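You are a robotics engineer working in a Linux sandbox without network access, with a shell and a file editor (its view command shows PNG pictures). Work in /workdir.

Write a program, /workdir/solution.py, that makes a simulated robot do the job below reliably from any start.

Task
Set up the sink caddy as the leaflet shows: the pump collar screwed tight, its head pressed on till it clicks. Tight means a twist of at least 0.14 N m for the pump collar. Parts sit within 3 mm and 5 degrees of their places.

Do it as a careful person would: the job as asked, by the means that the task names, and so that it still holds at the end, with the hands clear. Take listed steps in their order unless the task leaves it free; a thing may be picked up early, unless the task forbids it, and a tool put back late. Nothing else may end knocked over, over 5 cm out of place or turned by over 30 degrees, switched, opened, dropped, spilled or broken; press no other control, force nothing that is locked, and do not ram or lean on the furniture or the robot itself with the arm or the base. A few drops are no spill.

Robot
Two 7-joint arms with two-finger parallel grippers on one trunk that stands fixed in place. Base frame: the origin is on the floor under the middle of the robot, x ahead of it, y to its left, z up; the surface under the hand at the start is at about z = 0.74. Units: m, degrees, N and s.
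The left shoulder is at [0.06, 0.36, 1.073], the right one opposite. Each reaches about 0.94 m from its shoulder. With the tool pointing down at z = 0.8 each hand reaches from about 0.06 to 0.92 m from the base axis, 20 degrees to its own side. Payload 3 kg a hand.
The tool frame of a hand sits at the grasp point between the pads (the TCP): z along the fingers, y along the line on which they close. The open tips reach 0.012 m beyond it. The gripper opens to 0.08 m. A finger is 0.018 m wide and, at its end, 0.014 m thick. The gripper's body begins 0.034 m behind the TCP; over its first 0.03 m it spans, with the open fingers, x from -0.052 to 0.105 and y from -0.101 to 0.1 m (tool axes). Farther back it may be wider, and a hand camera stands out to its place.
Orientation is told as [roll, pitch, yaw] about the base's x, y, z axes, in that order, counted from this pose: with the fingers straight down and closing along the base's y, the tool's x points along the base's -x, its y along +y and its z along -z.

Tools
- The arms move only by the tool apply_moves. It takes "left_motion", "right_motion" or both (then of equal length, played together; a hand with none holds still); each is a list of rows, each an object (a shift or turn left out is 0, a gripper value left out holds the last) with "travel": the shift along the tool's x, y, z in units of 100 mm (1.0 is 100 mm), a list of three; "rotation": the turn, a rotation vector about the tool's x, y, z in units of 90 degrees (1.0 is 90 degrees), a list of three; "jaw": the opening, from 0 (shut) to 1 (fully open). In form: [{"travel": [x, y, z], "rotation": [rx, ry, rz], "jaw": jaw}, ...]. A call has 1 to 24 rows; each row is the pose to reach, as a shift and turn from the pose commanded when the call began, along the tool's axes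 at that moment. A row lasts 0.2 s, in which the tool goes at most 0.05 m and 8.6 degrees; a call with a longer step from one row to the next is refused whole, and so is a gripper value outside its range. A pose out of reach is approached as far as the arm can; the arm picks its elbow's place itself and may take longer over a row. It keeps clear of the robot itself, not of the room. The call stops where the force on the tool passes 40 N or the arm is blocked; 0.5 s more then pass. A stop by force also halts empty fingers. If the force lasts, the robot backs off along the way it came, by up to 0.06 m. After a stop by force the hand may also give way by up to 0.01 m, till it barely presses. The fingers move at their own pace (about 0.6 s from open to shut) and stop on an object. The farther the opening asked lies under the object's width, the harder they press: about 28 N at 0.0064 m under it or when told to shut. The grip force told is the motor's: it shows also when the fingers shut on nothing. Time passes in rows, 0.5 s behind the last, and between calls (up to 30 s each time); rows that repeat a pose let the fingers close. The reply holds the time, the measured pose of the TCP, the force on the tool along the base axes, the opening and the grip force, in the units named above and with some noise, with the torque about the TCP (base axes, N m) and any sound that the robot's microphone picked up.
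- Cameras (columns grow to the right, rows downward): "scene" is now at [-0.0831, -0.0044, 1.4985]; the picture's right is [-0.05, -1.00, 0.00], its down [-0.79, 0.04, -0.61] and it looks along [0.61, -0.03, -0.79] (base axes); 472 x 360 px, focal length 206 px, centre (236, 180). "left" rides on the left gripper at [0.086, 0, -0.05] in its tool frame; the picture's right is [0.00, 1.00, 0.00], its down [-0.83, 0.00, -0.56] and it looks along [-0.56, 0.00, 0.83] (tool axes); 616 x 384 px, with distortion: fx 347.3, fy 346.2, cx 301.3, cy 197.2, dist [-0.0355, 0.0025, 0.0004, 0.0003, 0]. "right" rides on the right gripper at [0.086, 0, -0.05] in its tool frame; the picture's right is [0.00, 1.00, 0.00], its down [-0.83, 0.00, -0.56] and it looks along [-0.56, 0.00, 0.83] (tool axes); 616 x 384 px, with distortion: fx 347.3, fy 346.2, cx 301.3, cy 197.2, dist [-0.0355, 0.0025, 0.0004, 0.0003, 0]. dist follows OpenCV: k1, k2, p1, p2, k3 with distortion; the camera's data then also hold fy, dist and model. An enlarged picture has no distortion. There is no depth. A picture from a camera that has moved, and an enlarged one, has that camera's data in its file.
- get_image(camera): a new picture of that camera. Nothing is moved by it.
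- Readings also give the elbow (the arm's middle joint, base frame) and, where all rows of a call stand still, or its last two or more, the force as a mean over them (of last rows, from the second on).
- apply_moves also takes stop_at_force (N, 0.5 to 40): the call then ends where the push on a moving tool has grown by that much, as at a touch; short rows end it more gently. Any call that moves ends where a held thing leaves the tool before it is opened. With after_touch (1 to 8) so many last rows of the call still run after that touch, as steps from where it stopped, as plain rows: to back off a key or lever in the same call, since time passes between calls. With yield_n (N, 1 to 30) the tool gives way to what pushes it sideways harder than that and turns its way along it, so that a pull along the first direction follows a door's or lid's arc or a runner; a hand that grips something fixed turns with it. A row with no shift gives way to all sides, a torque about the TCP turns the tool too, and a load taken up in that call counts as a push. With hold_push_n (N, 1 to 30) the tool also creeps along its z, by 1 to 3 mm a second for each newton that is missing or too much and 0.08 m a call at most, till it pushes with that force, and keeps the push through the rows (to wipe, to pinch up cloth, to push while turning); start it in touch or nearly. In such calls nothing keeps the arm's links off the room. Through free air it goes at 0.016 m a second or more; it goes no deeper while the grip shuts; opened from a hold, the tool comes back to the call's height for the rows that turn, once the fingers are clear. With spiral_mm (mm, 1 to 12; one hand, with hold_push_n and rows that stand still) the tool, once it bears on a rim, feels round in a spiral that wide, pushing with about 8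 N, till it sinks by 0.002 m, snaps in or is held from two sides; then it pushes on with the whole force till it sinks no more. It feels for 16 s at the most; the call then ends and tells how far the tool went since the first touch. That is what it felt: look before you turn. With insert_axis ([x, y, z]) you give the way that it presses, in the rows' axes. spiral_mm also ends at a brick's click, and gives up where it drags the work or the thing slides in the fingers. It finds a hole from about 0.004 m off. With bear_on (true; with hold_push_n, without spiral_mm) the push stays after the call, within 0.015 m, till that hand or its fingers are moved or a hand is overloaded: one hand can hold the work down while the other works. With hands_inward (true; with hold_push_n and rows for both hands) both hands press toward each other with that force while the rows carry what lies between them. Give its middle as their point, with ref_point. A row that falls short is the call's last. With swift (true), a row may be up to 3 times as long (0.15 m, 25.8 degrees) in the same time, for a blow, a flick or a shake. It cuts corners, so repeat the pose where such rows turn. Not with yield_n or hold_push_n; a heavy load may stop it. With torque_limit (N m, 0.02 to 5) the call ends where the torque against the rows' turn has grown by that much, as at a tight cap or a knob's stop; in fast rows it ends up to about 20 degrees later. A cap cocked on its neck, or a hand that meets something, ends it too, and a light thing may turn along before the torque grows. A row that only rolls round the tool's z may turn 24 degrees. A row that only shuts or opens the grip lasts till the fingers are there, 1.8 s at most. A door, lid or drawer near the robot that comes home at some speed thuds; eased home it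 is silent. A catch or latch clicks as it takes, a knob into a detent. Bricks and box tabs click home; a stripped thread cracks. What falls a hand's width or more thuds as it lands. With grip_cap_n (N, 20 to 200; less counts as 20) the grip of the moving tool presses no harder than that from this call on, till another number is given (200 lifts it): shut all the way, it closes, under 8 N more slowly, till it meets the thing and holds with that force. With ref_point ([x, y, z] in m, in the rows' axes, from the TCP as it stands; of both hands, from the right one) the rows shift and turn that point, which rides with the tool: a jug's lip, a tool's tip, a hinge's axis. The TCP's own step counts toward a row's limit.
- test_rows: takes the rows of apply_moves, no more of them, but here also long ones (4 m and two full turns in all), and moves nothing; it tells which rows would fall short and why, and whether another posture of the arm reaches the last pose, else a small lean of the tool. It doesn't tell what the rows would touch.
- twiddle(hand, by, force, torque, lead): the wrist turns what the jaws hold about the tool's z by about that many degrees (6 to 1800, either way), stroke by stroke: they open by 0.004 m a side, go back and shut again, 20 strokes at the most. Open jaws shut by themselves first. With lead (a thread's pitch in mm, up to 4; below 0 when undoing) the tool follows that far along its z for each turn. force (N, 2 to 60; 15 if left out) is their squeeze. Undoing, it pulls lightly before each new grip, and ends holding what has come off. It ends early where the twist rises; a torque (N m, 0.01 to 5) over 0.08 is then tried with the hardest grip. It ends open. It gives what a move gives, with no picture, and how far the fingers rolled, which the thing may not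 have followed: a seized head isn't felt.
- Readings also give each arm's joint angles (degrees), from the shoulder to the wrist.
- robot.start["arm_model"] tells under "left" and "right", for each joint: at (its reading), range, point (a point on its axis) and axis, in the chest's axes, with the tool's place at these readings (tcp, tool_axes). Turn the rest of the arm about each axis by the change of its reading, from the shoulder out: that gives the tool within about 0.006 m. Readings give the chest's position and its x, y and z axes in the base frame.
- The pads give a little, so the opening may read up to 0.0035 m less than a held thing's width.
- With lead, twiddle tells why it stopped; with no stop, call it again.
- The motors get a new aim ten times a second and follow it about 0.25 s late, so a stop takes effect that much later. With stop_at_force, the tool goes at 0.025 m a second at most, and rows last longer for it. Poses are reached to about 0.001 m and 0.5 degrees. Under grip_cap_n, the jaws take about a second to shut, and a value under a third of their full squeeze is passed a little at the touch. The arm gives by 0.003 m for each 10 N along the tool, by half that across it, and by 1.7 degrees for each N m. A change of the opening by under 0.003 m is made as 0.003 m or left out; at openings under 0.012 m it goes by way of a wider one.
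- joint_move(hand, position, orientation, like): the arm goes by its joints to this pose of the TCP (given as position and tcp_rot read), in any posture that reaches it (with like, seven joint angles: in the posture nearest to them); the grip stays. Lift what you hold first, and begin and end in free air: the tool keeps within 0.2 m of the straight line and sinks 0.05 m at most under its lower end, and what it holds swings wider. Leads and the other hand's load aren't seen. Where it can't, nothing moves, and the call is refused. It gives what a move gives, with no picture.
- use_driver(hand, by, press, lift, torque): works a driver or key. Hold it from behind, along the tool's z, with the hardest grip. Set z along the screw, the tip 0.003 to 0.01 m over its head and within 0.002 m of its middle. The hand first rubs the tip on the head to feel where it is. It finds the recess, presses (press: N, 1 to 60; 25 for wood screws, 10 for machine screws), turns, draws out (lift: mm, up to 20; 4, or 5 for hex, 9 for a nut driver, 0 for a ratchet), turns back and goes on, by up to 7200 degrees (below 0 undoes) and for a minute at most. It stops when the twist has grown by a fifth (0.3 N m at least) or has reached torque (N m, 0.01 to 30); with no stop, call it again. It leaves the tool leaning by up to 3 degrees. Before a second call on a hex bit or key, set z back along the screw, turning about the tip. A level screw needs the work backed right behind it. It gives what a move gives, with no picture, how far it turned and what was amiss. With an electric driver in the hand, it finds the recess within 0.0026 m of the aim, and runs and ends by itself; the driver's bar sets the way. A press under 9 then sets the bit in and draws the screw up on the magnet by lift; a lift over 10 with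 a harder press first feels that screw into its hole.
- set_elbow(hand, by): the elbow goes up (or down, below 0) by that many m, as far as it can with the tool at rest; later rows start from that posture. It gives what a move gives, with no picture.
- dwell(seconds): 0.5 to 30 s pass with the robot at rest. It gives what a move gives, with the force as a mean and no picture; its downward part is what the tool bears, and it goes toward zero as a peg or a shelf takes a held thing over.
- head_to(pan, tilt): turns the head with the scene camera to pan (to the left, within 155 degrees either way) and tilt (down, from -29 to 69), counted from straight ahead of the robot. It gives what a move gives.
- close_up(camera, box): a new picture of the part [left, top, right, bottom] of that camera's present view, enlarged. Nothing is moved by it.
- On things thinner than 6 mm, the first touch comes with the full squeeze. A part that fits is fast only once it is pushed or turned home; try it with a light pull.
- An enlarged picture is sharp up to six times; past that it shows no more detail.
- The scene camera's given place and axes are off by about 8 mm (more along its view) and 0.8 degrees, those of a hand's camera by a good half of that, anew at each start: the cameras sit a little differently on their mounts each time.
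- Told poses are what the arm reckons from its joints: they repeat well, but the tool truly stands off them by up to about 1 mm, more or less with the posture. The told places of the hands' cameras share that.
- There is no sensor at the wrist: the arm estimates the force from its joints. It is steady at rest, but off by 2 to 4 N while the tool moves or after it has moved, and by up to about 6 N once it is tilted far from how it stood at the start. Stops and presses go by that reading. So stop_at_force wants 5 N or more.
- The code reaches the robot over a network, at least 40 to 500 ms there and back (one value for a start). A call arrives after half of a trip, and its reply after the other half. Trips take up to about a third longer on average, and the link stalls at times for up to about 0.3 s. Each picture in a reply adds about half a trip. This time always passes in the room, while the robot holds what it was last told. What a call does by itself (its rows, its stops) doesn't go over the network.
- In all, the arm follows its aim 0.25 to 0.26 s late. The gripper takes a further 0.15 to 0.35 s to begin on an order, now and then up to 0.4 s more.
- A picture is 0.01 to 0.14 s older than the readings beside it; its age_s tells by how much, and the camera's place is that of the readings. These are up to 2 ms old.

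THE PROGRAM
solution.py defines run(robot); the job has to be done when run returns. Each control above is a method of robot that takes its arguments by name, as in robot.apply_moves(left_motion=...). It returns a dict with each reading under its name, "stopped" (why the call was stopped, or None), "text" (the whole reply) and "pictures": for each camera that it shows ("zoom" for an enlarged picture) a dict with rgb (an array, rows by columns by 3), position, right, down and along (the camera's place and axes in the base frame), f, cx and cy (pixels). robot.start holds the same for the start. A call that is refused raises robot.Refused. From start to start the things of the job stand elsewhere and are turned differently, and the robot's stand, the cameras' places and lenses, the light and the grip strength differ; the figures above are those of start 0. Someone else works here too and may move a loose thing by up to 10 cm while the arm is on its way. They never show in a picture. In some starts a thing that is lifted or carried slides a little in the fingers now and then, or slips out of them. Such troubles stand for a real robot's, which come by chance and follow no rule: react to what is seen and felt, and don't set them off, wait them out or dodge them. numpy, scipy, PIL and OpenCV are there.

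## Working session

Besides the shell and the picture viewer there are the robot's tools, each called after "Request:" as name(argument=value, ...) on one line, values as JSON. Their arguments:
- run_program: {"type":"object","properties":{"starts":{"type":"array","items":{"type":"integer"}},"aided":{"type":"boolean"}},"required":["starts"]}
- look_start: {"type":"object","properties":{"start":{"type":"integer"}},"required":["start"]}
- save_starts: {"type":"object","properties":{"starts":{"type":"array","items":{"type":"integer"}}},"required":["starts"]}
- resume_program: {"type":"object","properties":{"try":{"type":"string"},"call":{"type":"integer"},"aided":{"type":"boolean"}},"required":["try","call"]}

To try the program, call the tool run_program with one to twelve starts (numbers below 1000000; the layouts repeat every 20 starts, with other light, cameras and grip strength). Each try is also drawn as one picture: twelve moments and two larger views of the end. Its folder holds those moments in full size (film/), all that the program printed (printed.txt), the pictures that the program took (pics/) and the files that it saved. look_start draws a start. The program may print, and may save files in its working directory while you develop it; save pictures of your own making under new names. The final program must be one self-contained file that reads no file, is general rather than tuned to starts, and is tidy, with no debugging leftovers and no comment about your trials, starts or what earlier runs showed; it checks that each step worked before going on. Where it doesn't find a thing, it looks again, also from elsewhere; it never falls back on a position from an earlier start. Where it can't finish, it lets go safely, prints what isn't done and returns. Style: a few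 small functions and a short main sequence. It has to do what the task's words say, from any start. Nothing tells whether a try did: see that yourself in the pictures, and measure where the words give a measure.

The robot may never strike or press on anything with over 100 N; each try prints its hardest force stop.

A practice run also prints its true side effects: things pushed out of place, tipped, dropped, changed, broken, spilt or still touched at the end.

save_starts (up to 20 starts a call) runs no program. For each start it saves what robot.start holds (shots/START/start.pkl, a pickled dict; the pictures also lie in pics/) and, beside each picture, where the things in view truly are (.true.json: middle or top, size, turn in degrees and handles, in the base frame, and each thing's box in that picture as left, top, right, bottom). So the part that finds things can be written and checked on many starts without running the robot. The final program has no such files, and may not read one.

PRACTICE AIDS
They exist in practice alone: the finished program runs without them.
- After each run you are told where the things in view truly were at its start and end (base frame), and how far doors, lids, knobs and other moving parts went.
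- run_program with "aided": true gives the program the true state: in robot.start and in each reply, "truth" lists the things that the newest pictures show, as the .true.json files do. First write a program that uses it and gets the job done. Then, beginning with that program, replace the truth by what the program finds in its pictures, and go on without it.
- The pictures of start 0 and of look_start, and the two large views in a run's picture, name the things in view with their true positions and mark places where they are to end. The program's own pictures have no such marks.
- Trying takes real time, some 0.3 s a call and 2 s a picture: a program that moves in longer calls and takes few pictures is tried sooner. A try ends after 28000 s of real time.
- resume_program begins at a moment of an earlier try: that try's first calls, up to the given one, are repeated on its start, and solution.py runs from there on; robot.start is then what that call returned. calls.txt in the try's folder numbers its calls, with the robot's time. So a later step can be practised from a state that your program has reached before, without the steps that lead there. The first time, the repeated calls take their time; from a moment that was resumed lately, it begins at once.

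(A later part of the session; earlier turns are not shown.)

```bash
cd /workdir && cat src/d_arms.py
```

```text
# ------------------------------------------------------------------ the arms

DOWN = turned(Y, 180)
SLIP = "left the tool"
Load = namedtuple("Load", "name T width")     # what a hand holds, its pose in the tool's frame, its width there


def hand_points(widths, step=0.008):
    """Points all over the hand, for each of these openings."""
    finger, fine, coarse = FINGER.surface(step * 0.6), PALM.surface(step), PALM.surface(step * 1.4)
    palm = np.r_[fine[fine[:, 2] > -0.07], coarse[coarse[:, 2] <= -0.07]]
    spread = np.r_[0 * palm, 0 * finger + Y / 2, 0 * finger - Y / 2]
    return np.float32(np.r_[palm, finger, finger * (1, -1, 1)] + np.multiply.outer(widths, spread))


def hand_room(distance, tools, widths):
    """The least of the distances of the hand's points, for each tool pose and opening."""
    return in_batches(100, lambda some, theirs: distance(carry(np.float32(some), hand_points(theirs))).min(1), tools, widths)


class Arm:
    """Kinematics, bulk and plain moves of one arm."""

    def __init__(self, link, side):
        model, chest = link.now["arm_model"][side], np.array(link.now["chest position"])
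        self.link, self.side, self.zero = link, side, np.array(model["at"])
        self.low, self.high = np.array(model["range"]).T + [[6], [-6]]
        self.high[5] = 130
        self.pivots, self.axes = np.array(model["point"]) + chest, unit(np.array(model["axis"]))
        self.tool = frame(model["tcp"] + chest, model["tool_axes"][2], model["tool_axes"][1])
        self.balls, self.trail = self.bulk(), []
        camera = link.now["pictures"][side]
        self.mount = Mount(MOUNT, inv(self.pose) @ frame(camera["position"], camera["along"], camera["down"]))
        self.aim = self.pose    # the commanded pose, from which rows count
        self.load, self.parked = None, self.joints

    def bulk(self):
        """Balls that cover the links: the link's number, the middle and the radius."""
        (shoulder, _, upper, elbow, wrist, _, flange), axes = self.pivots, self.axes
        back = axes[4] * np.sign(axes[4] @ (elbow - wrist))
        balls = [(2, shoulder + s * (upper - shoulder), 0.072) for s in (0.35, 0.6, 0.85)]
        balls += [(2, elbow + s * axes[3], 0.066) for s in (-0.05, 0, 0.05)]
        balls += [(4, wrist + s * back, 0.064) for s in (0.36, 0.3, 0.24, 0.18, 0.12)]
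        balls += [(4, wrist + s * back + side * axes[5], 0.056) for s in (0, 0.07) for side in (-0.07, 0, 0.07)]
        balls += [(5, flange - s * self.tool[:3, 2], 0.057) for s in (0.06, 0.1, 0.14)]
        return [np.array(column) for column in zip(*balls)]

    joints = property(lambda self: np.array(self.link.now[self.side + "_joint angles"]))
    width = property(lambda self: self.link.now[self.side + "_gripper_width"])
    held = property(lambda self: self.pose @ self.load.T)
    is_empty = property(lambda self: self.width < 0.001 or self.link.now[self.side + "_finger_force"] < 1)

    @property
    def pose(self):
        T = pose(self.link.now[self.side + "_position"])
        T[:3, :3] = Rotation.from_euler("xyz", self.link.now[self.side + "_tcp_rot"], degrees=True).as_matrix()
        return T @ DOWN

    @contextmanager
    def supposed_at(self, joints):
        """Let plans be made as if the arm had this posture."""
        key, real = self.side + "_joint angles", self.joints
        self.link.now[key] = joints
        try:
            yield
        finally:
            self.link.now[key] = real

    def links(self, joints):
        steps = pose(self.pivots, (np.atleast_2d(joints) - self.zero)[..., None] * self.axes) @ pose(-self.pivots)
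        for k in range(1, 7):
            steps[:, k] = steps[:, k - 1] @ steps[:, k]
        return steps

    def tool_at(self, joints):
        return self.links(joints)[:, 6] @ self.tool

    def balls_at(self, joints):
        link, middles, radii = self.balls
        return carry(self.links(joints)[:, link], middles[:, None])[:, :, 0], radii

    def solve(self, goals, joints, rounds=30):
        """Postures near the given ones that bring the tool to the goals, and whether they do."""
        joints = np.array(np.broadcast_to(joints, goals.shape[:-2] + (7,)), float).reshape(-1, 7)
        for _ in range(rounds):
            links = self.links(joints)
            tool = links[:, 6] @ self.tool
            axes = (links[..., :3, :3] @ self.axes[..., None])[..., 0]
            levers = tool[:, None, :3, 3] - carry(links, self.pivots[:, None])[:, :, 0]
            J = np.concatenate([np.cross(axes, levers), 0.3 * axes], 2)
            error = np.c_[goals[..., :3, 3] - tool[:, :3, 3], 0.3 * np.radians(turn_of(goals @ inv(tool)))]
            if np.abs(error).max() < 1e-4:
                break
            step = np.degrees(J @ np.linalg.solve(J.swapaxes(1, 2) @ J + 2e-4 * np.eye(6), error[..., None]))[..., 0]
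            joints = np.clip(joints + step / np.maximum(1, np.abs(step).max(1, keepdims=True) / 25), self.low, self.high)
        return joints, norm(error, axis=1) < 1e-3

    def move(self, goal, speed=0.15, **options):
        """Go straight to the goal; tells why the arm was stopped, or None."""
        for _ in range(12):
            distance, angle = gap(self.aim, goal)
            count = int(max(distance / speed / 0.2, angle / 7)) + 1
            steps = between(np.eye(4), inv(self.aim) @ goal, np.arange(1, count + 1) / count)[:24]
            self.aim = self.aim @ steps[-1]
            stopped = self.rows([dict(travel=list(10 * T[:3, 3]), rotation=list(turn_of(T) / 90)) for T in steps], **options)
            if SLIP not in stopped if stopped else count <= 24:
                break
        return stopped

    def rows(self, rows, **options):
        return self.call("apply_moves", **{self.side + "_motion": rows}, **options)

    def call(self, name, **arguments):
        """Make a call that moves this arm; tells why it was stopped, or None."""
        stopped = self.link.call(name, **arguments)["stopped"]
        if stopped or sum(gap(self.aim, self.pose) / np.array((0.002, 2))) > 1:
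            self.aim = self.pose
        for arm in self.link.arms:
            arm.check_load(stopped)
        return stopped

    def check_load(self, stopped):
        """Make sure that the hand still holds its part; the grip's readings take a moment to settle."""
        if self.load and (self.is_empty or SLIP in str(stopped)):
            self.link.call("dwell", seconds=1)
            if self.is_empty:
                raise Trouble(f"the {self.load.name} slipped out of the fingers")

    def unload(self):
        """Count the hand as empty from now on; tells what it held."""
        load, self.link.traces[self.load.name] = self.load, middle_of(self.load.name, self.held)
        self.load = None
        return load

    def grip(self, width):
        self.rows([dict(jaw=float(np.clip(width / 0.08, 0, 1)))])

    def swing(self, joints, goal=None):
        """Go by the joints to this posture, in stretches short enough for the robot; tells whether it got there."""
        start = self.joints
        tools = self.tool_at(np.linspace(start, joints, 9))
        chord = np.linspace(tools[0, :3, 3], tools[-1, :3, 3], 9)
        if norm(tools[:, :3, 3] - chord, axis=1).max() > 0.08 or tools[:, 2, 3].min() < chord[:, 2].min() - 0.03:
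            return self.swing((start + joints) / 2) and self.swing(joints, goal)
        goal = tools[-1] if goal is None else goal
        with warnings.catch_warnings():
            warnings.simplefilter("ignore")     # at a pitch of 90 degrees any of the equal sets of angles will do
            angles = Rotation.from_matrix((goal @ DOWN)[:3, :3]).as_euler("xyz", degrees=True)
        before, self.aim = self.aim, goal
        try:
            stopped = self.call("joint_move", hand=self.side, position=list(goal[:3, 3]), orientation=list(angles), like=list(joints))
        except Refusal:
            self.aim = before
            return False
        self.trail.append(start)
        if stopped and SLIP not in stopped:
            raise Trouble(f"the {self.side} arm was {stopped}")
        return not stopped


class Link:
    """The robot with its arms, its newest readings and what it has heard of late."""

    def __init__(self, robot):
        self.robot, self.now, self.heard = robot, dict(robot.start), ""
        self.traces = {}        # where each part was last known to be
        self.arms = [Arm(self, side) for side in ("left", "right")]

    def call(self, name, **arguments):
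        try:
            reply = getattr(self.robot, name)(**arguments)
        except self.robot.Refused as why:
            raise Refusal(f"{name} was refused: {why}")
        self.now.update(reply)
        self.heard += f" {reply.get('heard', '')}"
        return reply


# ------------------------------------------------------------------ the room and paths through it

class World:
    """What stands where."""
    FAR = 0.06

    def __init__(self, robot):
        self.link = Link(robot)
        self.arms = self.link.arms
        self.poses, self.placed, self.fastened = {"mast": np.eye(4)}, [], set()
        self.unsure = set(SOUGHT)               # the things that have to be looked for
        self.wall, self.front = 0.54, 0.25      # y of the side wall, x of the table's near edge

    def solids(self, *but):
        return [(SHAPES[name], T) for name, T in self.poses.items() if name in SOUGHT and name not in but]

    def other(self, arm):
        return self.arms[arm is self.arms[0]]

    @contextmanager
    def minding(self, poses):
        """Count these things as standing in the room for a while."""
        self.poses.update(poses)
        try:
            yield
        finally:
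            for name in poses:
                self.poses.pop(name, None)

    def note(self, name, T):
        """Note a thing's pose, and take along what has been put in or on it."""
        for part in self.placed:
            if PARTS[part].host == name:
                self.note(part, T @ inv(self.poses[name]) @ self.poses[part])
        self.poses[name] = T

    def astray(self, name):
        """Note that a part has to be put in again, and tell the trouble."""
        self.placed.remove(name)
        self.fastened.discard(name)
        self.unsure.add(name)
        return Trouble(f"the {name} does not sit right")

    def distance(self, points, skip=(), far=FAR, floor=True):
        """How far points are from the table, the side wall and the things that stand about; at most far."""
        flat = points.reshape(-1, 3)
        x, y, z = np.ascontiguousarray(flat.T, np.float32)
        out = np.minimum(np.minimum(z - np.float32(TABLE_Z * floor), np.float32(self.wall) - y), np.float32(far))
        for name, T in self.poses.items():
            if name not in skip:
                shape = SHAPES[name]
                middle, half = carry(T, shape.middle)[0], np.abs(T[:3, :3]) @ (shape.high - shape.low) / 2 + far
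                low, high = np.float32([middle - half, middle + half])
                near = np.flatnonzero((z < high[2]) & (x > low[0]) & (x < high[0]) & (y > low[1]) & (y < high[1]))
                if len(near):
                    out[near] = np.minimum(out[near], shape.distance(carry(inv(T), flat[near])))
        return out.reshape(points.shape[:-1])

    def room_for_arm(self, arm, joints):
        """Clearance of the arm's links from the room, and of the links and the hand from the other arm."""
        middles, radii = arm.balls_at(joints)
        room, other = (self.distance(middles, far=0.12) - radii).min(1), self.other(arm)
        mine, my_radii = with_hand(arm, joints)
        theirs, their_radii = other.balls_at(other.joints) if "hand" in self.poses else with_hand(other, other.joints)
        apart = norm(mine[:, :, None] - theirs[0], axis=-1) - my_radii[:, None] - their_radii
        return np.minimum(room, apart.min((1, 2)))

    def room_for(self, arm, joints):
        """Clearance of the whole arm with what it holds, even if that slides down a little."""
        tools = arm.tool_at(joints)
        points = carry(tools, hand_points(arm.width, 0.016))
        if arm.load:
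            load = carry(tools @ arm.load.T, SHAPES[arm.load.name].surface(0.008))
            points = np.concatenate([points, load, load - 0.02 * Z], 1)
        room, other = np.minimum(self.room_for_arm(arm, joints), self.distance(points).min(1)), self.other(arm)
        if other.load:
            room = np.minimum(room, SHAPES[other.load.name].distance(carry(inv(other.held), points)).min(1))
        return room

    def free_way(self, arm, a, b, margin=0.02):
        """Whether the arm can swing from a to b; close to its ends the way may be as tight as they are."""
        count = int(np.abs(b - a).max() / 2.5) + 3
        room = self.room_for(arm, np.linspace(a, b, count))
        from_a = np.linspace(0, np.abs(b - a).max(), count) * 0.0004
        return (room >= np.minimum(margin, np.minimum(room[0] + from_a, room[-1] + from_a[::-1]) - 0.002)).all()

    def waypoints(self, arm, goal):
        """The arm's posture, the goal, and free postures on, over and around the straight way between them."""
        ends = np.array([arm.joints, goal])
        line = np.linspace(*ends, 7)
        tools = arm.tool_at(line)
        tools[:, :3, 3] = np.linspace(tools[0, :3, 3], tools[-1, :3, 3], 7)
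        shifts = [(x, 0, z) for x in (0, -0.07, -0.14, 0.07) for z in (0, 0.03, 0.06, 0.1, 0.15, 0.22)]
        over = arm.solve(every(pose(shifts), tools), np.tile(line, (len(shifts), 1)))[0]
        around = np.tile(line, (9, 1)) + RANDOM.normal(size=(63, 7)) * np.linspace(5, 35, 63)[:, None]
        nodes = np.clip(np.vstack([over, around, *arm.trail[-20:]]), arm.low, arm.high)
        return np.r_[ends, nodes[self.room_for(arm, nodes) > 0.025]]

    def detour(self, arm, goal):
        """Postures by which the arm can swing to the goal posture, low over the table if it carries something; or None."""
        nodes = self.waypoints(arm, goal)
        tools = arm.tool_at(nodes)
        places = middle_of(arm.load.name, tools @ arm.load.T) if arm.load else tools[:, :3, 3]
        lengths = norm(places[:, None] - places, axis=-1) + norm(nodes[:, None] - nodes, axis=-1) / 600
        risk = 1 + ((places[:, 2] - TABLE_Z) / 0.11) ** 4 + (np.maximum(self.front + 0.12 - places[:, 0], 0) / 0.04) ** 3
        lengths = (0.01 + lengths ** 2) * (np.maximum(risk[:, None], risk) if arm.load else 1)
        lengths[0, 1], tested = 0, set()
        while len(tested) < 400:
            before, path = dijkstra(lengths, indices=0, return_predecessors=True)[1], [1]
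            while path[0] > 0:
                path.insert(0, before[path[0]])
            if path[0] < 0:
                break
            step = next((step for step in zip(path, path[1:]) if step not in tested), None)
            if step is None:
                return list(nodes[path[1:]])
            tested.add(step)
            lengths[step] *= self.free_way(arm, *nodes[list(step)])
        return None

    def route(self, arm, goal, hasty):
        """A way to the goal posture, if hasty with as few stops as can be; or None."""
        if hasty and self.free_way(arm, arm.joints, goal):
            return [goal]
        stops, k = self.detour(arm, goal), 0
        while hasty and stops and k < len(stops) - 1:
            if self.free_way(arm, stops[k - 1] if k else arm.joints, stops[k + 1]):
                del stops[k]
            else:
                k += 1
        return stops

    def postures(self, arm, goals):
        """For each goal the best posture that reaches it clear of the room, and its cost (inf if there is none)."""
        goals = goals.reshape(-1, 4, 4)
        inward = 1 if arm.side == "left" else 0
        seeds = np.array([arm.joints] + [(a, 10, b, 110, c, 60, d) for a, b, c in ((0, 0, 0), (30, -20, 50), (-20, 30, -50))
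                                         for d in (-130, 30)])
        goals = np.repeat(goals, len(seeds), 0)
        joints, reached = arm.solve(goals, np.tile(seeds, (len(goals) // len(seeds), 1)))
        room = np.full(len(goals), -1.0)
        if reached.any():
            room[reached] = in_batches(1000, lambda some: self.room_for_arm(arm, some), joints[reached])
        slack = np.minimum(joints - arm.low, arm.high - joints)
        cost = (np.maximum(0, 20 - slack) ** 2).sum(1) / 400 + np.maximum(0, 45 - joints[:, 3]) / 20 \
            + np.maximum(0, 0.045 - room) * 40 + np.abs(joints[:, [0, 2, 4]]).sum(1) / 300 + norm(joints - arm.joints, axis=1) / 600
        cost = np.where(room > 0.012, cost, np.inf).reshape(-1, len(seeds))
        return joints.reshape(-1, len(seeds), 7)[np.arange(len(cost)), cost.argmin(1)], cost.min(1)

    def go(self, arm, goals, costs=0.0, margin=0.03):
        """Swing to the cheapest of the goals to which there is a way, and tell which that is."""
        goals = goals.reshape(-1, 4, 4)
        joints, cost = self.postures(arm, goals)
        cost = np.where(self.room_for(arm, joints) > margin, cost + costs, np.inf)
        for k in np.argsort(cost)[:min(12, np.isfinite(cost).sum())]:
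            if self.follow(arm, joints[k], goals[k]):
                return k
        raise NoWay(f"no way for the {arm.side} arm")

    def follow(self, arm, joints, goal):
        """Swing to the posture, which puts the tool at the goal; tells whether a way was found."""
        if np.abs(joints - arm.joints).max() < 15 and sum(gap(arm.pose, goal) / np.array((0.003, 1))) < 1:
            return True
        for attempt in range(4):
            route = self.route(arm, joints, hasty=not attempt)
            if route is None:
                break
            if all(arm.swing(q) for q in route[:-1]) and arm.swing(joints, goal):
                return True
        return False


def with_hand(arm, joints):
    """The arm's balls and a few more that cover its palm, its camera and its fingers."""
    middles, radii = arm.balls_at(joints)
    hand = [(0, y, z, 0.042) for y in np.linspace(-0.08, 0.08, 5) for z in (-0.06, -0.105)] + [(0.085, 0, -0.065, 0.033), (-0.035, 0, -0.06, 0.03)]
    hand = np.array(hand + [(0, side * (arm.width / 2 + 0.012), -0.012, 0.03) for side in (-1, 1)])
    return np.concatenate([middles, carry(arm.tool_at(joints), hand[:, :3])], 1), np.r_[radii, hand[:, 3]]
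```

```bash
cd /workdir && cat src/f_planning.py
```

```text
# ------------------------------------------------------------------ where the parts go and how they can be held

ROUND, SQUARE, OBLONG, PLAIN = [turned(Z, np.arange(0, 360, step)) for step in (15, 90, 180, 360)]

# In the leaflet's order: what each part sits on, its place there, how deep it is put in and how much deeper it goes
# when it is fastened (all in mm), and its symmetries.
Part = namedtuple("Part", "host place depth draw turns")
PARTS = {"bottle": Part("caddy", (-80, -11, 14), 20, 0, SQUARE),
         "collar": Part("bottle", (0, 0, 87.3), 77, 5.7, ROUND),
         "head": Part("collar", (0, 0, 30), 4, 6.5, PLAIN),
         "grid": Part("caddy", (0, -11, 14), 20, 0, OBLONG),
         "scourer": Part("caddy", (0, -11, 19), 37, 0, np.array([np.eye(4), pose((0, 0, 0.09), (180, 0, 0))])),
         "cup": Part("caddy", (80, -11, 14), 20, 0, ROUND),
         "brush": Part("caddy", (80, -11, 19), 33, 0, ROUND),
         "rail": Part("caddy", (0, 50, 14), 20, 0, OBLONG)}

# The ways to hold each part: middle (mm), closing direction, width (mm) and reluctance.
HOLDS = {
    "bottle": [((0, 0, 70), Y, 50, 0), ((0, 0, 55), Y, 50, 0.2)] + [((0, 0, 99), way, 24, 2) for way in circle(24)[:6]],
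    "collar": [((0, 0, 9), Y, 33, 0), ((0, 13.5, 8.75), Z, 17.5, 4), ((0, 0, 29), Y, 13.6, 3)] + [((0, 0, z), Y, 6.2, 3) for z in (-30, -45, -60)],
    "head": [(z * Z + 7 * abs(way[1]) * aside, way, 25, 2 * abs(way[1]) + (z - 14) / 4)
             for way, aside, _ in ROUND[np.arange(-4, 5), :3, :3].swapaxes(1, 2) for z in (14, 18)]
    + [((0, -28, 17), X, 7.6, 4), ((0, -15, 16), Y, 54.7, 3)],
    "grid": [((0, 42.5, 34), Y, 3, 0), ((0, 42.5, 34), X, 38, 0.5), ((0, 0, 3), X, 38, 1), ((0, 42.5, 14), X, 38, 2)]
    + [hold for side in (-1, 1) for hold in (((11 * side, 42.5, 28), Y, 3, 2), ((15 * side, 0, 2.5), Z, 5, 3), ((0, 22 * side, 0), X, 38, 2))],
    "scourer": [((x, 0, z), Y, 68, abs(x) / 7 + (72 - z) / 27) for x in (0, -7, 7) for z in (72, 45)]
    + [((0, y, z), X, 30, abs(y) / 60 + (72 - z) / 27) for y in (0, -18, 18) for z in (72, 45)],
    "cup": [((0, 0, 34), Y, 54, 0), ((0, 25.4, 34), Y, 3, 1), ((0, 0, 20), Y, 54, 0.5)],
    "brush": [((0, 0, 62), Y, 30, 0), ((0, 0, 35), Y, 42, 0.5)],
    "rail": [((x, 0, 136), Y, 8, abs(x) / 30) for x in (0, -25, 25)] + [((90, 0, z), X, 8, 4 + abs(z - 70) / 20) for z in (50, 70)],
}
SPARE = 0.013       # how much wider than a part the fingers open
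SQUASH = 0.6        # the share of its width to which the soft scourer is squeezed
HOVER = 0.07        # how far back from a grasp the hand stops to look
TIGHT, AMPLE = 0.0025, 0.012        # the least room that the hand needs, and all that it needs


def place_of(world, name, fastened=False):
    """Where the part is to be put, or to end once it is fastened."""
    part = PARTS[name]
    place = (part.place + Z * part.draw * (not fastened)) / 1000
    return frame(carry(world.poses[part.host], place)[0], Z, world.poses["caddy"][:3, 1])


def seatings(world, name, fastened=False):
    """The poses that the part may have in its place: the rail has play in its holes."""
    return list(every(place_of(world, name, fastened), turned(X, np.array((0, -2.2, 2.2) if name == "rail" else (0,)))))


def nearest(name, T, goal):
    """The pose, of all that the part's symmetries make equal to the goal, that is least turned from T."""
    if PARTS[name].turns is ROUND:
        return frame(goal[:3, 3], goal[:3, 2], T[:3, 1])
    goals = every(goal, PARTS[name].turns)
    return goals[gap(T, goals)[1].argmin()]


def is_home(world, name, T, leeway=1.0, fastened=False):
    """Whether the part at T is well within 3 mm and 5 degrees of its place, or on its way there if yet to be fastened."""
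    goal, middle = nearest(name, T, place_of(world, name, True)), pose(SHAPES[name].middle)
    shift, play = (T @ middle - goal @ middle)[:3, 3], 0 if fastened else PARTS[name].draw / 1000
    shift[2] -= np.clip(shift[2], 0, play)
    return norm(shift) < leeway * 0.002 and gap(T, goal)[1] < leeway * (6 if play else 3.2)


Grasps = namedtuple("Grasps", "tools widths costs")     # tool poses on a part, and the width and reluctance of each


def valid(name, grasps):
    """Those of the grasps at which only the pads meet the part."""
    distance = SHAPES[name].distance
    for back, spare, need in ((0, 0.004, 0.001), (0, SPARE, 0.0018), (0.015, SPARE, 0.0018), (0.03, SPARE, 0.0018)):
        keep = hand_room(distance, grasps.tools @ pose(-back * Z), grasps.widths + spare) > need
        grasps = Grasps(*[column[keep] for column in grasps])
    return grasps


def joined(*sets):
    return Grasps(*map(np.concatenate, zip(*sets)))


def grasps_of(name):
    memo, backs = SHAPES[name].memo, {"head": (0, 4, 8), "collar": (0, 4, 8), "rail": (0, 9.5)}.get(name, (0,))
    if "grasps" not in memo:
        found = [(tool, width / 1000, reluctance + 0.06 * back) for middle, closing, width, reluctance in HOLDS[name] for back in backs
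                 for tool in every(frame(np.array(middle) / 1000, -Y if closing is Z else -Z, closing),
                                   turned(Y, np.arange(0, 360, 15)), OBLONG, pose(-back * Z / 1000))]
        memo["grasps"] = valid(name, Grasps(*map(np.array, zip(*found))))
    return memo["grasps"]


def way_out(world, name, T):
    """The shift, upward if possible, by which the part comes free of what is around it."""
    ways = unit(np.r_[[Z], Z + 0.4 * circle(8), Z + circle(8)])
    points = carry(T, SHAPES[name].surface(0.004)) + ways[:, None, None] * np.linspace(0.015, 0.075, 7)[:, None, None]
    room = world.distance(points, (name,), 0.006).min((1, 2))
    return 0.075 * (Z if name == "rail" else ways[(room + 0.02 * ways[:, 2]).argmax()])


def tools_on(name, T, grasps):
    """The tool poses of the grasps, for each of the part's symmetries."""
    if PARTS[name].turns is ROUND and 3 < lean(T) < 177:
        T = frame(T[:3, 3], T[:3, 2], np.cross(Z, T[:3, 2]))
    return every(T, PARTS[name].turns, grasps.tools).reshape(-1, len(grasps.tools), 4, 4)


def clearance(world, tools, widths, shift, skip, least=TIGHT):
    """The room that the open hand has on its way to the tool poses and away from them by the shift."""
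    room, widths = np.where(lean(tools) > 85, AMPLE, -1), np.broadcast_to(widths, tools.shape[:-2])
    for back, share in ((0, 0), (0.012, 0), (0.03, 0), (0.05, 0), (HOVER, 0), (0, 0.25), (0, 0.5), (0, 0.75), (0, 1)):
        left = room >= least
        here = hand_room(lambda points: world.distance(points, skip, AMPLE),
                         pose(share * shift + 0.001 * Z) @ tools[left] @ pose(-back * Z), widths[left] + SPARE)
        room[left] = np.minimum(room[left], here if back or share else np.where(here < TIGHT, here, AMPLE))
    return room


def odd_grasps(world, name):
    """Grasps a little off those that come nearest to fitting into a tight spot."""
    T, grasps = world.poses[name], grasps_of(name)
    tools = tools_on(name, T, grasps)
    room = clearance(world, tools, grasps.widths, way_out(world, name, T), (name,), -0.012)
    turn, k = np.unravel_index(np.repeat(np.argsort(-room, axis=None)[:40], 60), room.shape)
    shifts = RANDOM.uniform(-1, 1, (len(k), 6)) * (0.005, 0, 0.003, 8, 8, 8)
    odd = valid(name, Grasps(grasps.tools[k] @ pose(shifts[:, :3], shifts[:, 3:]), grasps.widths[k], grasps.costs[k] + 3))
    room = clearance(world, tools_on(name, T, odd)[np.unique(turn)], odd.widths, way_out(world, name, T), (name,)).max(0)
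    return Grasps(*[column[np.argsort(-room)[:60]] for column in odd])


def efforts(world, tools, widths, shift, skip):
    """For each arm and tool pose, what it costs to come there and to leave by the shift, and the arm's posture."""
    room = clearance(world, tools, widths, shift, skip)
    cost, free = ((180 - lean(tools)) / 60) ** 2 + ((AMPLE - room) / 0.007) ** 2, room >= TIGHT
    costs, joints = np.full((2,) + cost.shape, np.inf), np.zeros((2,) + cost.shape + (7,))
    for side, arm in enumerate(world.arms if free.any() else ()):
        joints[side][free], effort = world.postures(arm, tools[free])
        for ends in (tools[free] @ pose(-HOVER * Z), pose(shift) @ tools[free]):
            there, reached = arm.solve(ends, joints[side][free])
            reached &= (np.abs(there - joints[side][free]).max(1) < 45) & (world.room_for_arm(arm, there) > 0.012)
            effort[~reached] = np.inf
        costs[side][free] = cost[free] + effort
    return costs, joints


Hold = namedtuple("Hold", "T shift tool joints")
Job = namedtuple("Job", "kind name arm width take put")


class Holds:
    """For each arm and grasp of a part at T: the cost, the tool's pose and the posture, coming or going by the shift."""

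    def __init__(self, world, name, T, shift, grasps, skip=()):
        self.T, self.shift, tools = T, shift, tools_on(name, T, grasps)
        costs, joints = efforts(world, tools, grasps.widths, shift, skip + (name,))
        turn, (side, grasp) = costs.argmin(1), np.indices((2, len(grasps.tools)))
        self.costs, self.tools, self.joints = costs.min(1) + grasps.costs / 2, tools[turn, grasp], joints[side, turn, grasp]

    def __getitem__(self, k):
        return Hold(self.T, self.shift, self.tools[k], self.joints[k])


def cheapest(costs):
    return np.unravel_index(costs.argmin(), costs.shape)


# ------------------------------------------------------------------ planning the next move of a part

def free_spots(world, name, holds, avoid):
    """A few roomy places on the table or the board, well apart, that an arm with a good hold reaches; one of them is for both arms."""
    spots = grid_points((world.front + 0.1, 0.75, 0.02), (-0.55, world.wall - 0.14, 0.02), [TABLE_Z + 0.01]).reshape(-1, 3)
    inside = (SHAPES["board"].pieces[0]["half"] - np.abs(carry(inv(world.poses["board"]), spots)))[:, :2].min(1)
    low = np.min([np.abs(inside), world.distance(spots, (name, "board"), 0.15, floor=False),
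                  world.distance(spots + 0.085 * Z, (name,), 0.15, floor=False)], 0)
    high = np.min([world.distance(spots + z * Z, (name, "board", "caddy"), 0.16, floor=False) for z in (0.03, 0.1)], 0)
    worth = high + np.minimum(low, 0.08) - 0.04 * (inside > 0) + 0.1 * (1 - norm(spots[:, :2] - (0.45, -0.1), axis=1))
    worth[low < SHAPES[name].radius + 0.01] = 0
    for place in avoid:
        worth[norm(spots[:, :2] - place[:2], axis=1) < 0.2] = 0
    reach = np.array([norm((spots - arm.pivots[0])[:, :2], axis=1) for arm in world.arms])
    strain = 0.02 * (holds.costs.min(1, keepdims=True) - holds.costs.min()) + np.maximum(reach - 0.74, 0) ** 2 * 6
    worth -= np.minimum(strain.min(0), 1)
    for within in (True, reach.max(0) < 0.8, True, True):
        if (worth * within).max() > 0:
            spot = spots[(worth * within).argmax()]
            worth[norm(spots - spot, axis=1) < 0.12] = 0
            yield spot


def resting_poses(world, name, holds, avoid):
    """Poses in which the part could be set down for a while: in its usual way, or much as it lies now."""
    rests = SOUGHT[name][1]
    present = min(rests, key=lambda rest: askew(name, holds.T[None], [rest])[0])
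    for rest, spot in product(dict.fromkeys([rests[0], present]), list(free_spots(world, name, holds, avoid))):
        yaws = PLAIN if PARTS[name].turns is ROUND and rest in STANDING + UPENDED else SQUARE
        yield from settler(world, name)(every(pose(spot), yaws, pose(turn=rest), pose(-SHAPES[name].middle)))


def first_holds(world, name):
    """The grasps to choose from, and their holds of the part as it is now: in a hand, or at rest."""
    grasps = grasps_of(name)
    for side, arm in enumerate(world.arms):
        if arm.load:
            grasps = joined(grasps, Grasps([inv(arm.load.T)], [arm.load.width], [0]))
            holds = Holds(world, name, arm.held, 0 * Z, grasps)
            holds.costs[:], holds.costs[side, -1] = np.inf, 0
            return grasps, holds
    T = world.poses[name]
    holds = Holds(world, name, T, way_out(world, name, T), grasps)
    if holds.costs.min() > 5:
        grasps = joined(grasps, odd_grasps(world, name))
        holds = Holds(world, name, T, holds.shift, grasps)
    return grasps, holds


def cheapest_chain(holds, final, direct):
    """The cost of the cheapest chain of transfers from the first holds to the second, or to any, and its first stop."""
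    costs = np.array([[(a.costs + b.costs).min() for b in holds] for a in holds])
    costs = np.where((np.arange(len(holds)) == 1) & final, costs, 1.5 + costs / 2)
    costs[0, 1] += 0 if direct else 100
    totals, before = dijkstra(costs, indices=0, return_predecessors=True)
    end = stop = 1 if final else 1 + totals[1:].argmin()
    while before[stop] > 0:
        stop = before[stop]
    return totals[end], stop


def plan(world, name, direct=True, away_from=()):
    """The next move that brings the part nearer to its place or, if places are given, away from them."""
    grasps, first = first_holds(world, name)
    job = None
    if np.isfinite(first.costs.min()):
        job = plan_transfer(world, name, first, grasps, direct, away_from)
    elif not away_from and name in world.poses:
        blocker = blocker_of(world, name)
        job = blocker and plan(world, blocker, away_from=[first.T[:3, 3]])
    job = job or name in world.poses and plan_shove(world, name)
    if not job:
        raise Trouble(f"no way to move the {name}")
    return job


def plan_transfer(world, name, first, grasps, direct, avoid):
    """Take the part to its place or, if no hold suits both ends, to where it can be taken in a better way."""
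    holds, final, cost = [first], not avoid, np.inf
    places = [(place_of(world, name), PARTS[name].depth / 1000)] * final
    for T, depth in places + [(T, 0) for T in resting_poses(world, name, first, avoid)]:
        holds.append(Holds(world, name, T, (depth + 0.015) * Z, grasps))
        cost, stop = cheapest_chain(holds, final, direct or name == "rail")
        if name == "rail" and final and cost > 7:
            return plan_hand_over(world, first, grasps) or plan_transfer(world, name, first, grasps, direct, [first.T[:3, 3]])
        if cost < 4.5 + first.costs.min() * (not depth) or name == "rail" and final:
            break
    if np.isinf(cost):
        return plan_tipping(world, name, first, grasps, avoid)
    k = cheapest(first.costs + holds[stop].costs)
    return Job("insert" if final and stop == 1 else "set down", name, world.arms[k[0]], grasps.widths[k[1]], first[k], holds[stop][k])


def best_job(options):
    return min([option for option in options if np.isfinite(option[0])], key=lambda option: option[0], default=(0, None))[1]


def plan_tipping(world, name, first, grasps, avoid):
    """Set a fallen part down as near to its usual way of resting as the hand can turn it; it settles by itself."""
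    options, rests, settle = [], SOUGHT[name][1], settler(world, name)
    order = RANDOM.permutation(np.argwhere(first.costs < first.costs.min() + 3))[:30]
    for spot, k in product(list(free_spots(world, name, first, avoid)), map(tuple, order)):
        held = inv(first.tools[k]) @ first.T
        poses = settle(every(pose(spot), SQUARE, DOWN, turned(Y, np.arange(-60, 61, 15)), held))
        costs, joints = [both[k[0]] for both in efforts(world, poses @ inv(held), grasps.widths[k[1]], 0.015 * Z, (name,))]
        costs += first.costs[k] / 2 + askew(name, poses, rests[:1]) / 12 + askew(name, poses, rests) / 20
        put = Hold(poses[costs.argmin()], 0 * Z, poses[costs.argmin()] @ inv(held), joints[costs.argmin()])
        options.append((costs.min(), Job("set down", name, world.arms[k[0]], grasps.widths[k[1]], first[k], put)))
    return best_job(options)


def plan_hand_over(world, first, grasps):
    """Hold the fallen rail upright by a leg, so that the other hand can take it by its bar."""
    options, by_leg, last = [], np.abs(grasps.tools[:, 0, 1]) > 0.7, last_holds(world, grasps)
    for T in every(pose([(0.45, -0.05, TABLE_Z + 0.1), (0.55, 0.05, TABLE_Z + 0.12), (0.45, 0.15, TABLE_Z + 0.18)]), ROUND[:12:2]):
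        if world.distance(carry(T, SHAPES["rail"].surface(0.008)), ("rail",)).min() > 0.04:
            held_up = Holds(world, "rail", T, 0 * Z, grasps)
            costs = np.where(by_leg, first.costs + held_up.costs, np.inf) + (held_up.costs + last.costs).min(1)[::-1, None]
            for side, k in enumerate(costs.argmin(1)):
                options.append((costs[side, k], Job("hand over", "rail", world.arms[side], grasps.widths[k], first[side, k], held_up[side, k])))
    options = sorted(filter(lambda option: np.isfinite(option[0]), options), key=lambda option: option[0])[:12]
    for k, (cost, job) in enumerate(options):
        with job.arm.supposed_at(job.put.joints), world.minding({"hand": job.put.tool}):
            options[k] = cost + plan_take_over(world, world.other(job.arm), job.put.T, last)[0], job
    return best_job(options)


def last_holds(world, grasps):
    """The holds of the rail at its place, for each arm once the other has made room."""
    left, right = world.arms
    with left.supposed_at(left.parked), right.supposed_at(right.parked):
        return Holds(world, "rail", place_of(world, "rail"), 0.035 * Z, grasps)


def plan_take_over(world, taker, T, last):
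    """The cost and the job of taking the rail, which the other hand holds at T, in a way that suits the last holds."""
    side, grasps = world.arms.index(taker), grasps_of("rail")
    here = Holds(world, "rail", T, 0.02 * Z, grasps)
    costs = here.costs[side] + last.costs[side, :len(grasps.tools)]
    k = side, costs.argmin()
    return costs.min(), Job("insert", "rail", taker, grasps.widths[k[1]], here[k], last[k])


def blocker_of(world, name):
    """The loose part, if any, that is most in the way of taking this one."""
    T, loose = world.poses[name], [other for other in PARTS if other not in world.placed + [name, "rail"]]
    loose.sort(key=lambda other: gap(T, world.poses[other])[0])
    for count in range(1, len(loose) + 1):
        if np.isfinite(Holds(world, name, T, 0.075 * Z, grasps_of(name), tuple(loose[:count])).costs.min()):
            return loose[count - 1]
    return None


def plan_shove(world, name):
    """Slide a part that cannot be gripped, with the shut fingers, to where it can."""
    T, options = world.poses[name], []
    points, middle = carry(T, SHAPES[name].surface(0.004)), middle_of(name, T)
    slants = pose(turn=np.r_[[0 * Z], 20 * circle(6), 40 * circle(6)])
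    for way, length in product(circle(12), (0.03, 0.06, 0.1)):
        swept = points + 0.004 * Z + np.linspace(0.01, length, 8)[:, None, None] * way
        if world.distance(swept, (name,), 0.002).min() < 0.001 or swept[..., 0].min() < world.front + 0.03:
            continue
        touch = points[(points @ (way + Z / 2) + 3 * np.abs((points - middle) @ np.cross(Z, way))).argmin()]
        tools = every(pose(touch - 0.025 * way + max(points[:, 2].min() + 0.018 - touch[2], 0) * Z), slants, DOWN, ROUND[::2])
        shift, after = (length + 0.012) * way, pose(length * way) @ T
        costs, joints = efforts(world, tools, -SPARE, shift, (name,))
        costs[:, clearance(world, tools, -SPARE, 0 * Z, ()) < TIGHT] = np.inf
        k = cheapest(costs)
        if np.isfinite(costs[k]):
            cost = costs[k] + 20 * length + min(Holds(world, name, after, 0.075 * Z, grasps_of(name)).costs.min(), RANDOM.uniform(20, 30))
            options.append((cost, Job("shove", name, world.arms[k[0]], 0, Hold(T, shift, tools[k[1]], joints[k]), Hold(after, *[None] * 3))))
    return best_job(options)
```

```bash
cd /workdir && cat src/h_actions.py src/z_main.py
```

```text
# ------------------------------------------------------------------ taking and putting

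def go_above(world, arm, joints, tool):
    if not world.follow(arm, arm.solve(tool, joints)[0][0], tool):
        raise NoWay(f"no way for the {arm.side} arm")


def spot(world, arm, name):
    """Measure the part from the hand that hovers over it."""
    pictures = look(world, arm, points_of(name, world.poses[name]))
    T, score = fit(SHAPES[name], world.poses[name], pictures[-1:], world.solids(name), 0.003, (0.003, 0.003, 0.0005, 2, 2, 4), free=())
    other, other_score = find(world, name, pictures) if 0.3 <= score < 0.5 and name not in world.placed else (T, 0)
    if score < 0.3 or other_score > score + 0.1 and not is_same(name, T, other):
        raise Trouble(f"the {name} is not where it was")
    return T


def reach_in(arm, tool, name):
    """Go along the fingers to the tool pose, gently at the end."""
    if arm.move(tool @ pose(-0.05 * Z), 0.08) or arm.move(tool, stop_at_force=8):
        arm.move(tool @ pose(-HOVER * Z), 0.08)
        raise Trouble(f"the hand met something on its way to the {name}")


def draw_back(arm, width):
    """Open the fingers from a part this wide and take them clear of it."""
    arm.grip(width + SPARE)
    arm.move(arm.aim @ pose(-HOVER * Z), 0.08)


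def approach(world, job, opening):
    """Look at the part from close by and bring the fingers to it."""
    arm, name, hold = job.arm, job.name, job.take
    arm.grip(opening)
    go_above(world, arm, hold.joints, hold.tool @ pose(-HOVER * Z))
    world.poses[name] = spot(world, arm, name)
    reach_in(arm, world.poses[name] @ inv(hold.T) @ hold.tool, name)


def take(world, job):
    """Grip the part, from where it rests or from the other hand, and lift it."""
    arm, name, giver, soft = job.arm, job.name, world.other(job.arm), job.name == "scourer"
    approach(world, job, job.width + SPARE)
    arm.grip(job.width * SQUASH * soft)
    world.link.call("dwell", seconds=1)
    if arm.is_empty or not soft and abs(arm.width - job.width) > 0.005:
        draw_back(arm, max(job.width, arm.width))
        raise Trouble(f"the fingers did not get the {name}")
    arm.load = Load(name, inv(arm.pose) @ world.poses.pop(name), job.width)
    if giver.load:
        draw_back(giver, giver.unload().width)
    if arm.move(pose(job.take.shift) @ arm.aim, 0.08):
        raise Trouble(f"the {name} did not come along")
    weigh_up(world, arm, look(world, arm, held_points(arm)))


def held_points(arm):
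    return points_of(arm.load.name, arm.held)


def held_shape(arm):
    """The model of what the hand holds; the scourer is as thin as the fingers squeeze it."""
    name, held, width = arm.load
    return sponge(*np.where(np.abs(held[1, :2]) > 0.7, round(arm.width / width - 0.01, 2), 1)) if name == "scourer" else SHAPES[name]


def slid(arm, pictures):
    """The likeliest poses of what the hand holds, if it has slid or turned between the pads."""
    def off_the_pads(poses):
        return 100 * np.maximum(shape.distance(carry(inv(poses) @ arm.pose, pad)).min(1) - 0.001, 0)

    shape, bounds = held_shape(arm), np.array((0.024, 0, 0.03, 6 * (arm.load.name == "rail"), 48, 0))
    pad = grid_points((-0.008, 0.009, 0.004), (-0.008, 0.013, 0.004), [arm.width / 2]).reshape(-1, 3)[:, [0, 2, 1]]
    by_leg = arm.load.name == "rail" and abs(arm.load.T[1, 0]) > 0.7
    return [T for start in [arm.held] + [arm.held @ END_FOR_END] * int(by_leg)
            for T in search_near(shape, start, pictures, off_the_pads, arm.pose, (-bounds, bounds), 20000)]


def weigh_up(world, arm, pictures, hosts=()):
    """Measure, in the same pictures, how the part sits in the hand and where the things stand that are to take it."""
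    def fitted(T):
        guesses = [Guess(SHAPES[host], world.poses[host], pictures, (0.0015, 0.0015, 0.001) + (0.1 if host == "caddy" else 1,) * 2 + (0.5,))
                   for host in hosts]
        return adjust(guesses + [Guess(held_shape(arm), T, pictures, (0.004, 0.0005, 0.004, 2, 8, 2), arm.pose)], world.solids(*hosts), 0.004)

    for picture in pictures:
        picture.drift.spread = np.array(FIXED) if picture.mount is arm.mount else 1.5 * np.array(DRIFT)
    *bases, part = fitted(arm.held)
    edge_on = arm.load.name == "rail" and all(picture.mount is arm.mount for picture in pictures)
    for T in slid(arm, pictures) if part.score < 0.75 and not edge_on else ():
        *other_bases, other = fitted(T)
        before, after = likeness(part.shape, np.array([part.T, other.T]), pictures, 0.001)
        if other.score > max(part.score + 0.07, LIKELY) and after > before + 0.03:
            bases, part = other_bases, other
    if part.score > 0.3:
        arm.load = arm.load._replace(T=inv(arm.pose) @ part.T)
    for host, base in zip(hosts, bases):
        if base.score < 0.35:
            raise Trouble(f"the {host} is not where it was")
        world.note(host, base.T)


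def tool_for(arm, goal):
    """The tool pose that brings what the hand holds to the goal with the least turning."""
    return nearest(arm.load.name, arm.held, goal) @ inv(arm.load.T)


def lower(arm, tool):
    """Go down to the tool pose and a little past it, till something bears; tells how far above it the hand stopped."""
    top = arm.aim[2, 3] - tool[2, 3]
    for height, speed in ((max(top - 0.007, 0.006), 0.008), (0.006, 0.02), (-0.004, 0.008)):
        if height < arm.aim[2, 3] - tool[2, 3] - 0.001 and arm.move(pose(height * Z) @ tool, speed, stop_at_force=6):
            break
    return arm.pose[2, 3] - tool[2, 3]


def let_go(world, arm):
    world.poses[arm.load.name] = arm.held
    draw_back(arm, arm.unload().width)


def straight_down(world, arm):
    """The tool pose at which what the hand holds comes to rest on what lies under it."""
    return settler(world, arm.load.name)(arm.held[None])[0] @ inv(arm.load.T)


def set_down(world, job):
    """Put the part where it rests for a while, and from where it can be taken in another way."""
    arm, name = job.arm, job.name
    go_above(world, arm, job.put.joints, pose(0.045 * Z) @ job.put.tool)
    weigh_up(world, arm, look(world, arm, held_points(arm)))
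    tool = tool_for(arm, job.put.T)
    if not has_room(world, arm, tool):
        tool = straight_down(world, arm)
    lower(arm, tool)
    let_go(world, arm)
    world.poses[name] = settler(world, name)(world.poses[name][None])[0]
    make_sure(world, name)


def hand_over(world, job):
    """Hold the rail up, and take it with the other hand."""
    giver, taker = job.arm, world.other(job.arm)
    go_above(world, giver, job.put.joints, job.put.tool)
    points = held_points(giver)
    weigh_up(world, giver, look(world, giver, points) + side_views(world, taker, "rail", points, [points], 2))
    last = last_holds(world, grasps_of("rail"))
    with world.minding({"rail": giver.held, "hand": giver.pose}):
        cost, second = plan_take_over(world, taker, giver.held, last)
        if np.isinf(cost):
            raise Trouble("the other hand cannot take the rail")
        take(world, second)


def shove(world, job):
    """Slide the part along with the shut fingers."""
    arm, shift = job.arm, job.take.shift
    approach(world, job, 0)
    arm.move(pose(shift) @ arm.aim, 0.02, stop_at_force=12)
    arm.move(pose(-0.01 * unit(shift)) @ arm.aim, 0.03)
    arm.move(arm.aim @ pose(-HOVER * Z), 0.08)
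    world.poses[job.name] = job.put.T
    make_sure(world, job.name)


def has_room(world, arm, tool):
    """Whether the arm can bring its hand to this pose near the present one, and open it there."""
    joints, reached = arm.solve(tool, arm.joints)
    return reached[0] and world.room_for_arm(arm, joints)[0] > 0.005 and clearance(world, tool[None], arm.load.width, 0 * Z, (), 0)[0] > 0


def hosts_of(name):
    return list(dict.fromkeys(["caddy", PARTS[name].host]))


def line_up(world, arm, height, views):
    """Measure from so many sides, bring the part to this height over its place and tell the tool's pose at the place."""
    name = arm.load.name
    skin = SHAPES[name].skin()[:, :3]
    foot = skin[skin[:, 2] < SHAPES[name].low[2] + 0.012][:60]
    ends = [carry(pose(np.outer((height - 0.008, height), Z)) @ place_of(world, name), end).reshape(-1, 3)
            for end in ([foot[foot[:, 0] < 0], foot[foot[:, 0] > 0]] if name == "rail" else [foot])]
    whole = held_points(arm)
    clusters = ends if name == "rail" else [np.vstack([whole, *ends])]
    pictures = look(world, arm, *clusters)
    pictures += side_views(world, world.other(arm), name, np.vstack([whole[:25], *ends]), clusters, views, [eye_of(arm)])
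    weigh_up(world, arm, pictures, hosts_of(name))
    tool = tool_for(arm, place_of(world, name))
    if not has_room(world, arm, tool):
        raise Trouble(f"the {name} sits badly in the hand")
    goal = pose(height * Z) @ tool
    if gap(arm.pose, goal)[0] > 0.005 and arm.move(goal, stop_at_force=10):
        raise Trouble(f"the {name} met something over its place")
    if not arm.swing(arm.solve(goal, arm.joints)[0][0], goal):
        arm.move(goal, stop_at_force=10)
    return tool


def seat(world, arm, tool):
    """Lower the part into its place, feeling for it if it fits snugly; tells whether it is seen to be in."""
    name, down = arm.load.name, list(-arm.pose[2, :3])
    if lower(arm, tool) > 0.003 and name in ("bottle", "head", "grid", "cup"):
        arm.rows([{}] * 2, hold_push_n=10, spiral_mm=3, insert_axis=down)
    elif name == "head":
        arm.rows([{}] * 6, hold_push_n=12, insert_axis=down)
    weigh_up(world, arm, [picture for camera in world.arms for picture in look(world, camera, held_points(arm))], hosts_of(name))
    return is_home(world, name, arm.held, 1.5)


def check(world, arm, name, leeway=1.0, fastened=False):
    """Measure the part that the hand has just left against what it sits on; tells whether it is at its place."""
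    points = points_of(name, world.poses[name])
    pictures = look(world, arm, points) + side_views(world, world.other(arm), name, points, [points], 2, [eye_of(arm)])
    return seen_home(world, name, pictures, leeway, fastened)


def seen_home(world, name, pictures, leeway, fastened=True):
    """Whether the pictures show the part at its place."""
    hosts = hosts_of(name)
    fits = [adjust([Guess(SHAPES[name], T, pictures, (0.003,) * 3 + (4,) * 3)] + [Guess(SHAPES[host], world.poses[host], pictures) for host in hosts],
                   world.solids(name, *hosts), 0.004)[0] for T in [world.poses[name]] + seatings(world, name, fastened)]
    part = max(fits, key=lambda guess: guess.score)
    world.poses[name] = part.T
    return part.score > 0.35 and is_home(world, name, part.T, leeway, fastened)


def insert(world, job):
    """Put the part into its place and let go of it."""
    arm, name, height = job.arm, job.name, PARTS[job.name].depth / 1000 + 0.004
    world.link.heard = ""
    go_above(world, arm, job.put.joints, pose((height + 0.04) * Z) @ job.put.tool)
    line_up(world, arm, height, 1)
    for _ in range(4):
        tool = line_up(world, arm, height, 2)
        if seat(world, arm, tool):
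            break
        arm.move(pose((tool[2, 3] + height - arm.aim[2, 3]) * Z) @ arm.aim, 0.03)
    else:
        raise Trouble(f"the {name} would not go in")
    let_go(world, arm)
    if not check(world, arm, name, 2.5 if name in FASTENINGS else 1):
        raise Trouble(f"the {name} did not stay in its place")
    world.placed.append(name)


MOVES = {"insert": insert, "set down": set_down, "hand over": hand_over, "shove": shove}


# ------------------------------------------------------------------ fastening

def hover_over(world, name, height, opening, turns=ROUND[::2]):
    """Bring a hand over the part, fingers down; tells the arm and its tool pose at this height on the part's axis."""
    park(world, *world.arms)
    tools = every(frame(carry(world.poses[name], height * Z)[0], -Z, world.poses[name][:3, 0]), turns)
    arm = min(world.arms, key=lambda arm: world.postures(arm, tools)[1].min())
    arm.grip(opening)
    tool = tools[world.go(arm, tools @ pose(-HOVER * Z), margin=0.015)]
    tool[:3, 3] = carry(spot(world, arm, name), height * Z)[0]
    return arm, tool


def screw(world):
    """Turn the collar down on the bottle till the twist is well over the one asked for."""
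    arm, tool = hover_over(world, "collar", 0.011, 0.033 + SPARE)
    reach_in(arm, tool, "collar")
    tight = any("rose to the torque" in str(arm.call("twiddle", hand=arm.side, by=720, force=20, torque=0.2, lead=3)) for _ in range(3))
    world.poses["collar"] = pose((arm.pose[2, 3] - tool[2, 3]) * Z) @ world.poses["collar"]
    draw_back(arm, 0.033)
    if not (check(world, arm, "collar", 1.3, fastened=True) and tight):
        raise Trouble("the collar is not tight")


def aim_spout(world):
    """Turn the head on its stem if the spout does not point to the front."""
    for _ in range(3):
        angle = turn_of(place_of(world, "head") @ inv(world.poses["head"]))[2]
        if abs(angle) > 2.2:
            arm, tool = hover_over(world, "head", 0.014, 0.025 + SPARE, OBLONG)
            reach_in(arm, tool, "head")
            arm.grip(0)
            arm.move(tool @ turned(Z, -angle))
            draw_back(arm, 0.025)
            world.poses["head"] = world.poses["head"] @ turned(Z, angle)
            check(world, arm, "head")


def press(world):
    """Push the head down with the shut fingers, harder each time, till it clicks."""
    aim_spout(world)
    arm, tool = hover_over(world, "head", 0.034, 0)
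    reach_in(arm, pose(0.004 * Z) @ tool, "head")
    for force, speed in ((28, 0.006), (39, 0.008), (39, 0.02)):
        if "snap" not in world.link.heard:
            arm.move(pose(-0.024 * Z) @ tool, speed, stop_at_force=force)
            arm.move(pose(0.004 * Z) @ tool, 0.03)
    arm.move(tool @ pose(-HOVER * Z), 0.08)
    if not (check(world, arm, "head", 1.3, fastened=True) and "snap" in world.link.heard):
        raise Trouble("the head is not pressed on")


def straighten(world):
    """If the rail leans in its holes, stand it up by closing the fingers where its bar belongs."""
    for _ in range(3):
        shift = (carry(place_of(world, "rail"), 0.136 * Z) - carry(world.poses["rail"], 0.136 * Z))[0] * (X + Y)
        if lean(world.poses["rail"]) > 1.2:
            arm, tool = hover_over(world, "rail", 0.136, 0.018 + SPARE, SQUARE[1::2])
            reach_in(arm, pose(shift) @ tool, "rail")
            arm.grip(0)
            draw_back(arm, 0.018)
            check(world, arm, "rail")
    if not is_home(world, "rail", world.poses["rail"], 1.4):
        raise world.astray("rail")


FASTENINGS = {"collar": screw, "head": press, "rail": straighten}


# ------------------------------------------------------------------ the job

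def unfinished(world):
    return [name for name in PARTS if name not in world.placed or name in FASTENINGS and name not in world.fastened]


def get_bearings(world):
    """Learn where things are; while a hand is full, only how the part sits in it and where the caddy stands."""
    for arm in world.arms:
        if arm.load:
            weigh_up(world, arm, look(world, arm, held_points(arm)))
            make_sure(world, "caddy")
            return park(world, *world.arms)
    park(world, *world.arms)
    with world.minding(dict.fromkeys(UNSEEN, np.eye(4))):
        take_stock(world)
    park(world, *world.arms)
    for name in ("caddy", unfinished(world)[0]):
        if name in world.unsure:
            raise Trouble(f"the {name} was not found")


def advance(world, name, direct):
    """Make the next move toward having this part in its place, and fast; if not direct, by way of a new hold."""
    if name in world.placed:
        FASTENINGS[name](world)
        world.fastened.add(name)
    else:
        job = plan(world, name, direct)
        world.unsure.add(job.name)
        if job.kind != "shove" and not job.arm.load:
            take(world, job)
        MOVES[job.kind](world, job)
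        world.unsure.discard(job.name)
    park(world, *sorted(world.arms, key=lambda arm: -arm.pose[2, 3]))


def review(world):
    """Look the finished caddy over; the parts that stand loose in it have to be put in again if they have shifted."""
    for name in ("scourer", "brush", "rail"):
        arm, points = looker(world, world.poses[name][1, 3] + 0.05), points_of(name, world.poses[name])
        if not any(seen_home(world, name, side_views(world, arm, name, points, [points], 2, slant=45), 1.4) for _ in range(2)):
            raise world.astray(name)
    park(world, *world.arms)


def back_off(world):
    """Open a hand that has lost its part, and take the hands, with what they hold, clear of everything."""
    for arm in world.arms:
        with suppress(*MISHAPS):
            if arm.load and arm.is_empty:
                world.poses[arm.load.name] = arm.held
                arm.grip(arm.unload().width + SPARE)
    for arm in world.arms:
        for _ in range(5):
            with suppress(*MISHAPS):
                if world.room_for(arm, arm.joints)[0] < 0.02:
                    arm.move(pose(0.02 * (Z if arm.load else -arm.aim[:3, 2])) @ arm.aim, 0.06, stop_at_force=20)


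def give_up(world):
    """Put down what a hand holds, on a free spot or else right below, and take the hands away."""
    for arm in world.arms:
        with suppress(*MISHAPS):
            if arm.load:
                set_down(world, plan(world, arm.load.name, away_from=[world.poses["caddy"][:3, 3]]))
        with suppress(*MISHAPS):
            if arm.load:
                lower(arm, straight_down(world, arm))
                let_go(world, arm)
    back_off(world)
    with suppress(*MISHAPS):
        park(world, *world.arms)
    print("not done:", ", ".join(unfinished(world)))


def run(robot):
    world, setbacks, in_a_row, informed = World(robot), Counter(), 0, False
    for _ in range(80):
        if not unfinished(world) or max(setbacks.values(), default=0) > 7:
            break
        name = unfinished(world)[0]
        try:
            if not informed:
                get_bearings(world)
            advance(world, name, direct=in_a_row % 3 < 2)
            if not unfinished(world):
                review(world)
            in_a_row, informed = 0, not world.unsure
        except MISHAPS as trouble:
            print(trouble)
            setbacks[name], in_a_row, informed = setbacks[name] + 1, in_a_row + 1, False
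            back_off(world)
    if unfinished(world):
        give_up(world)
```

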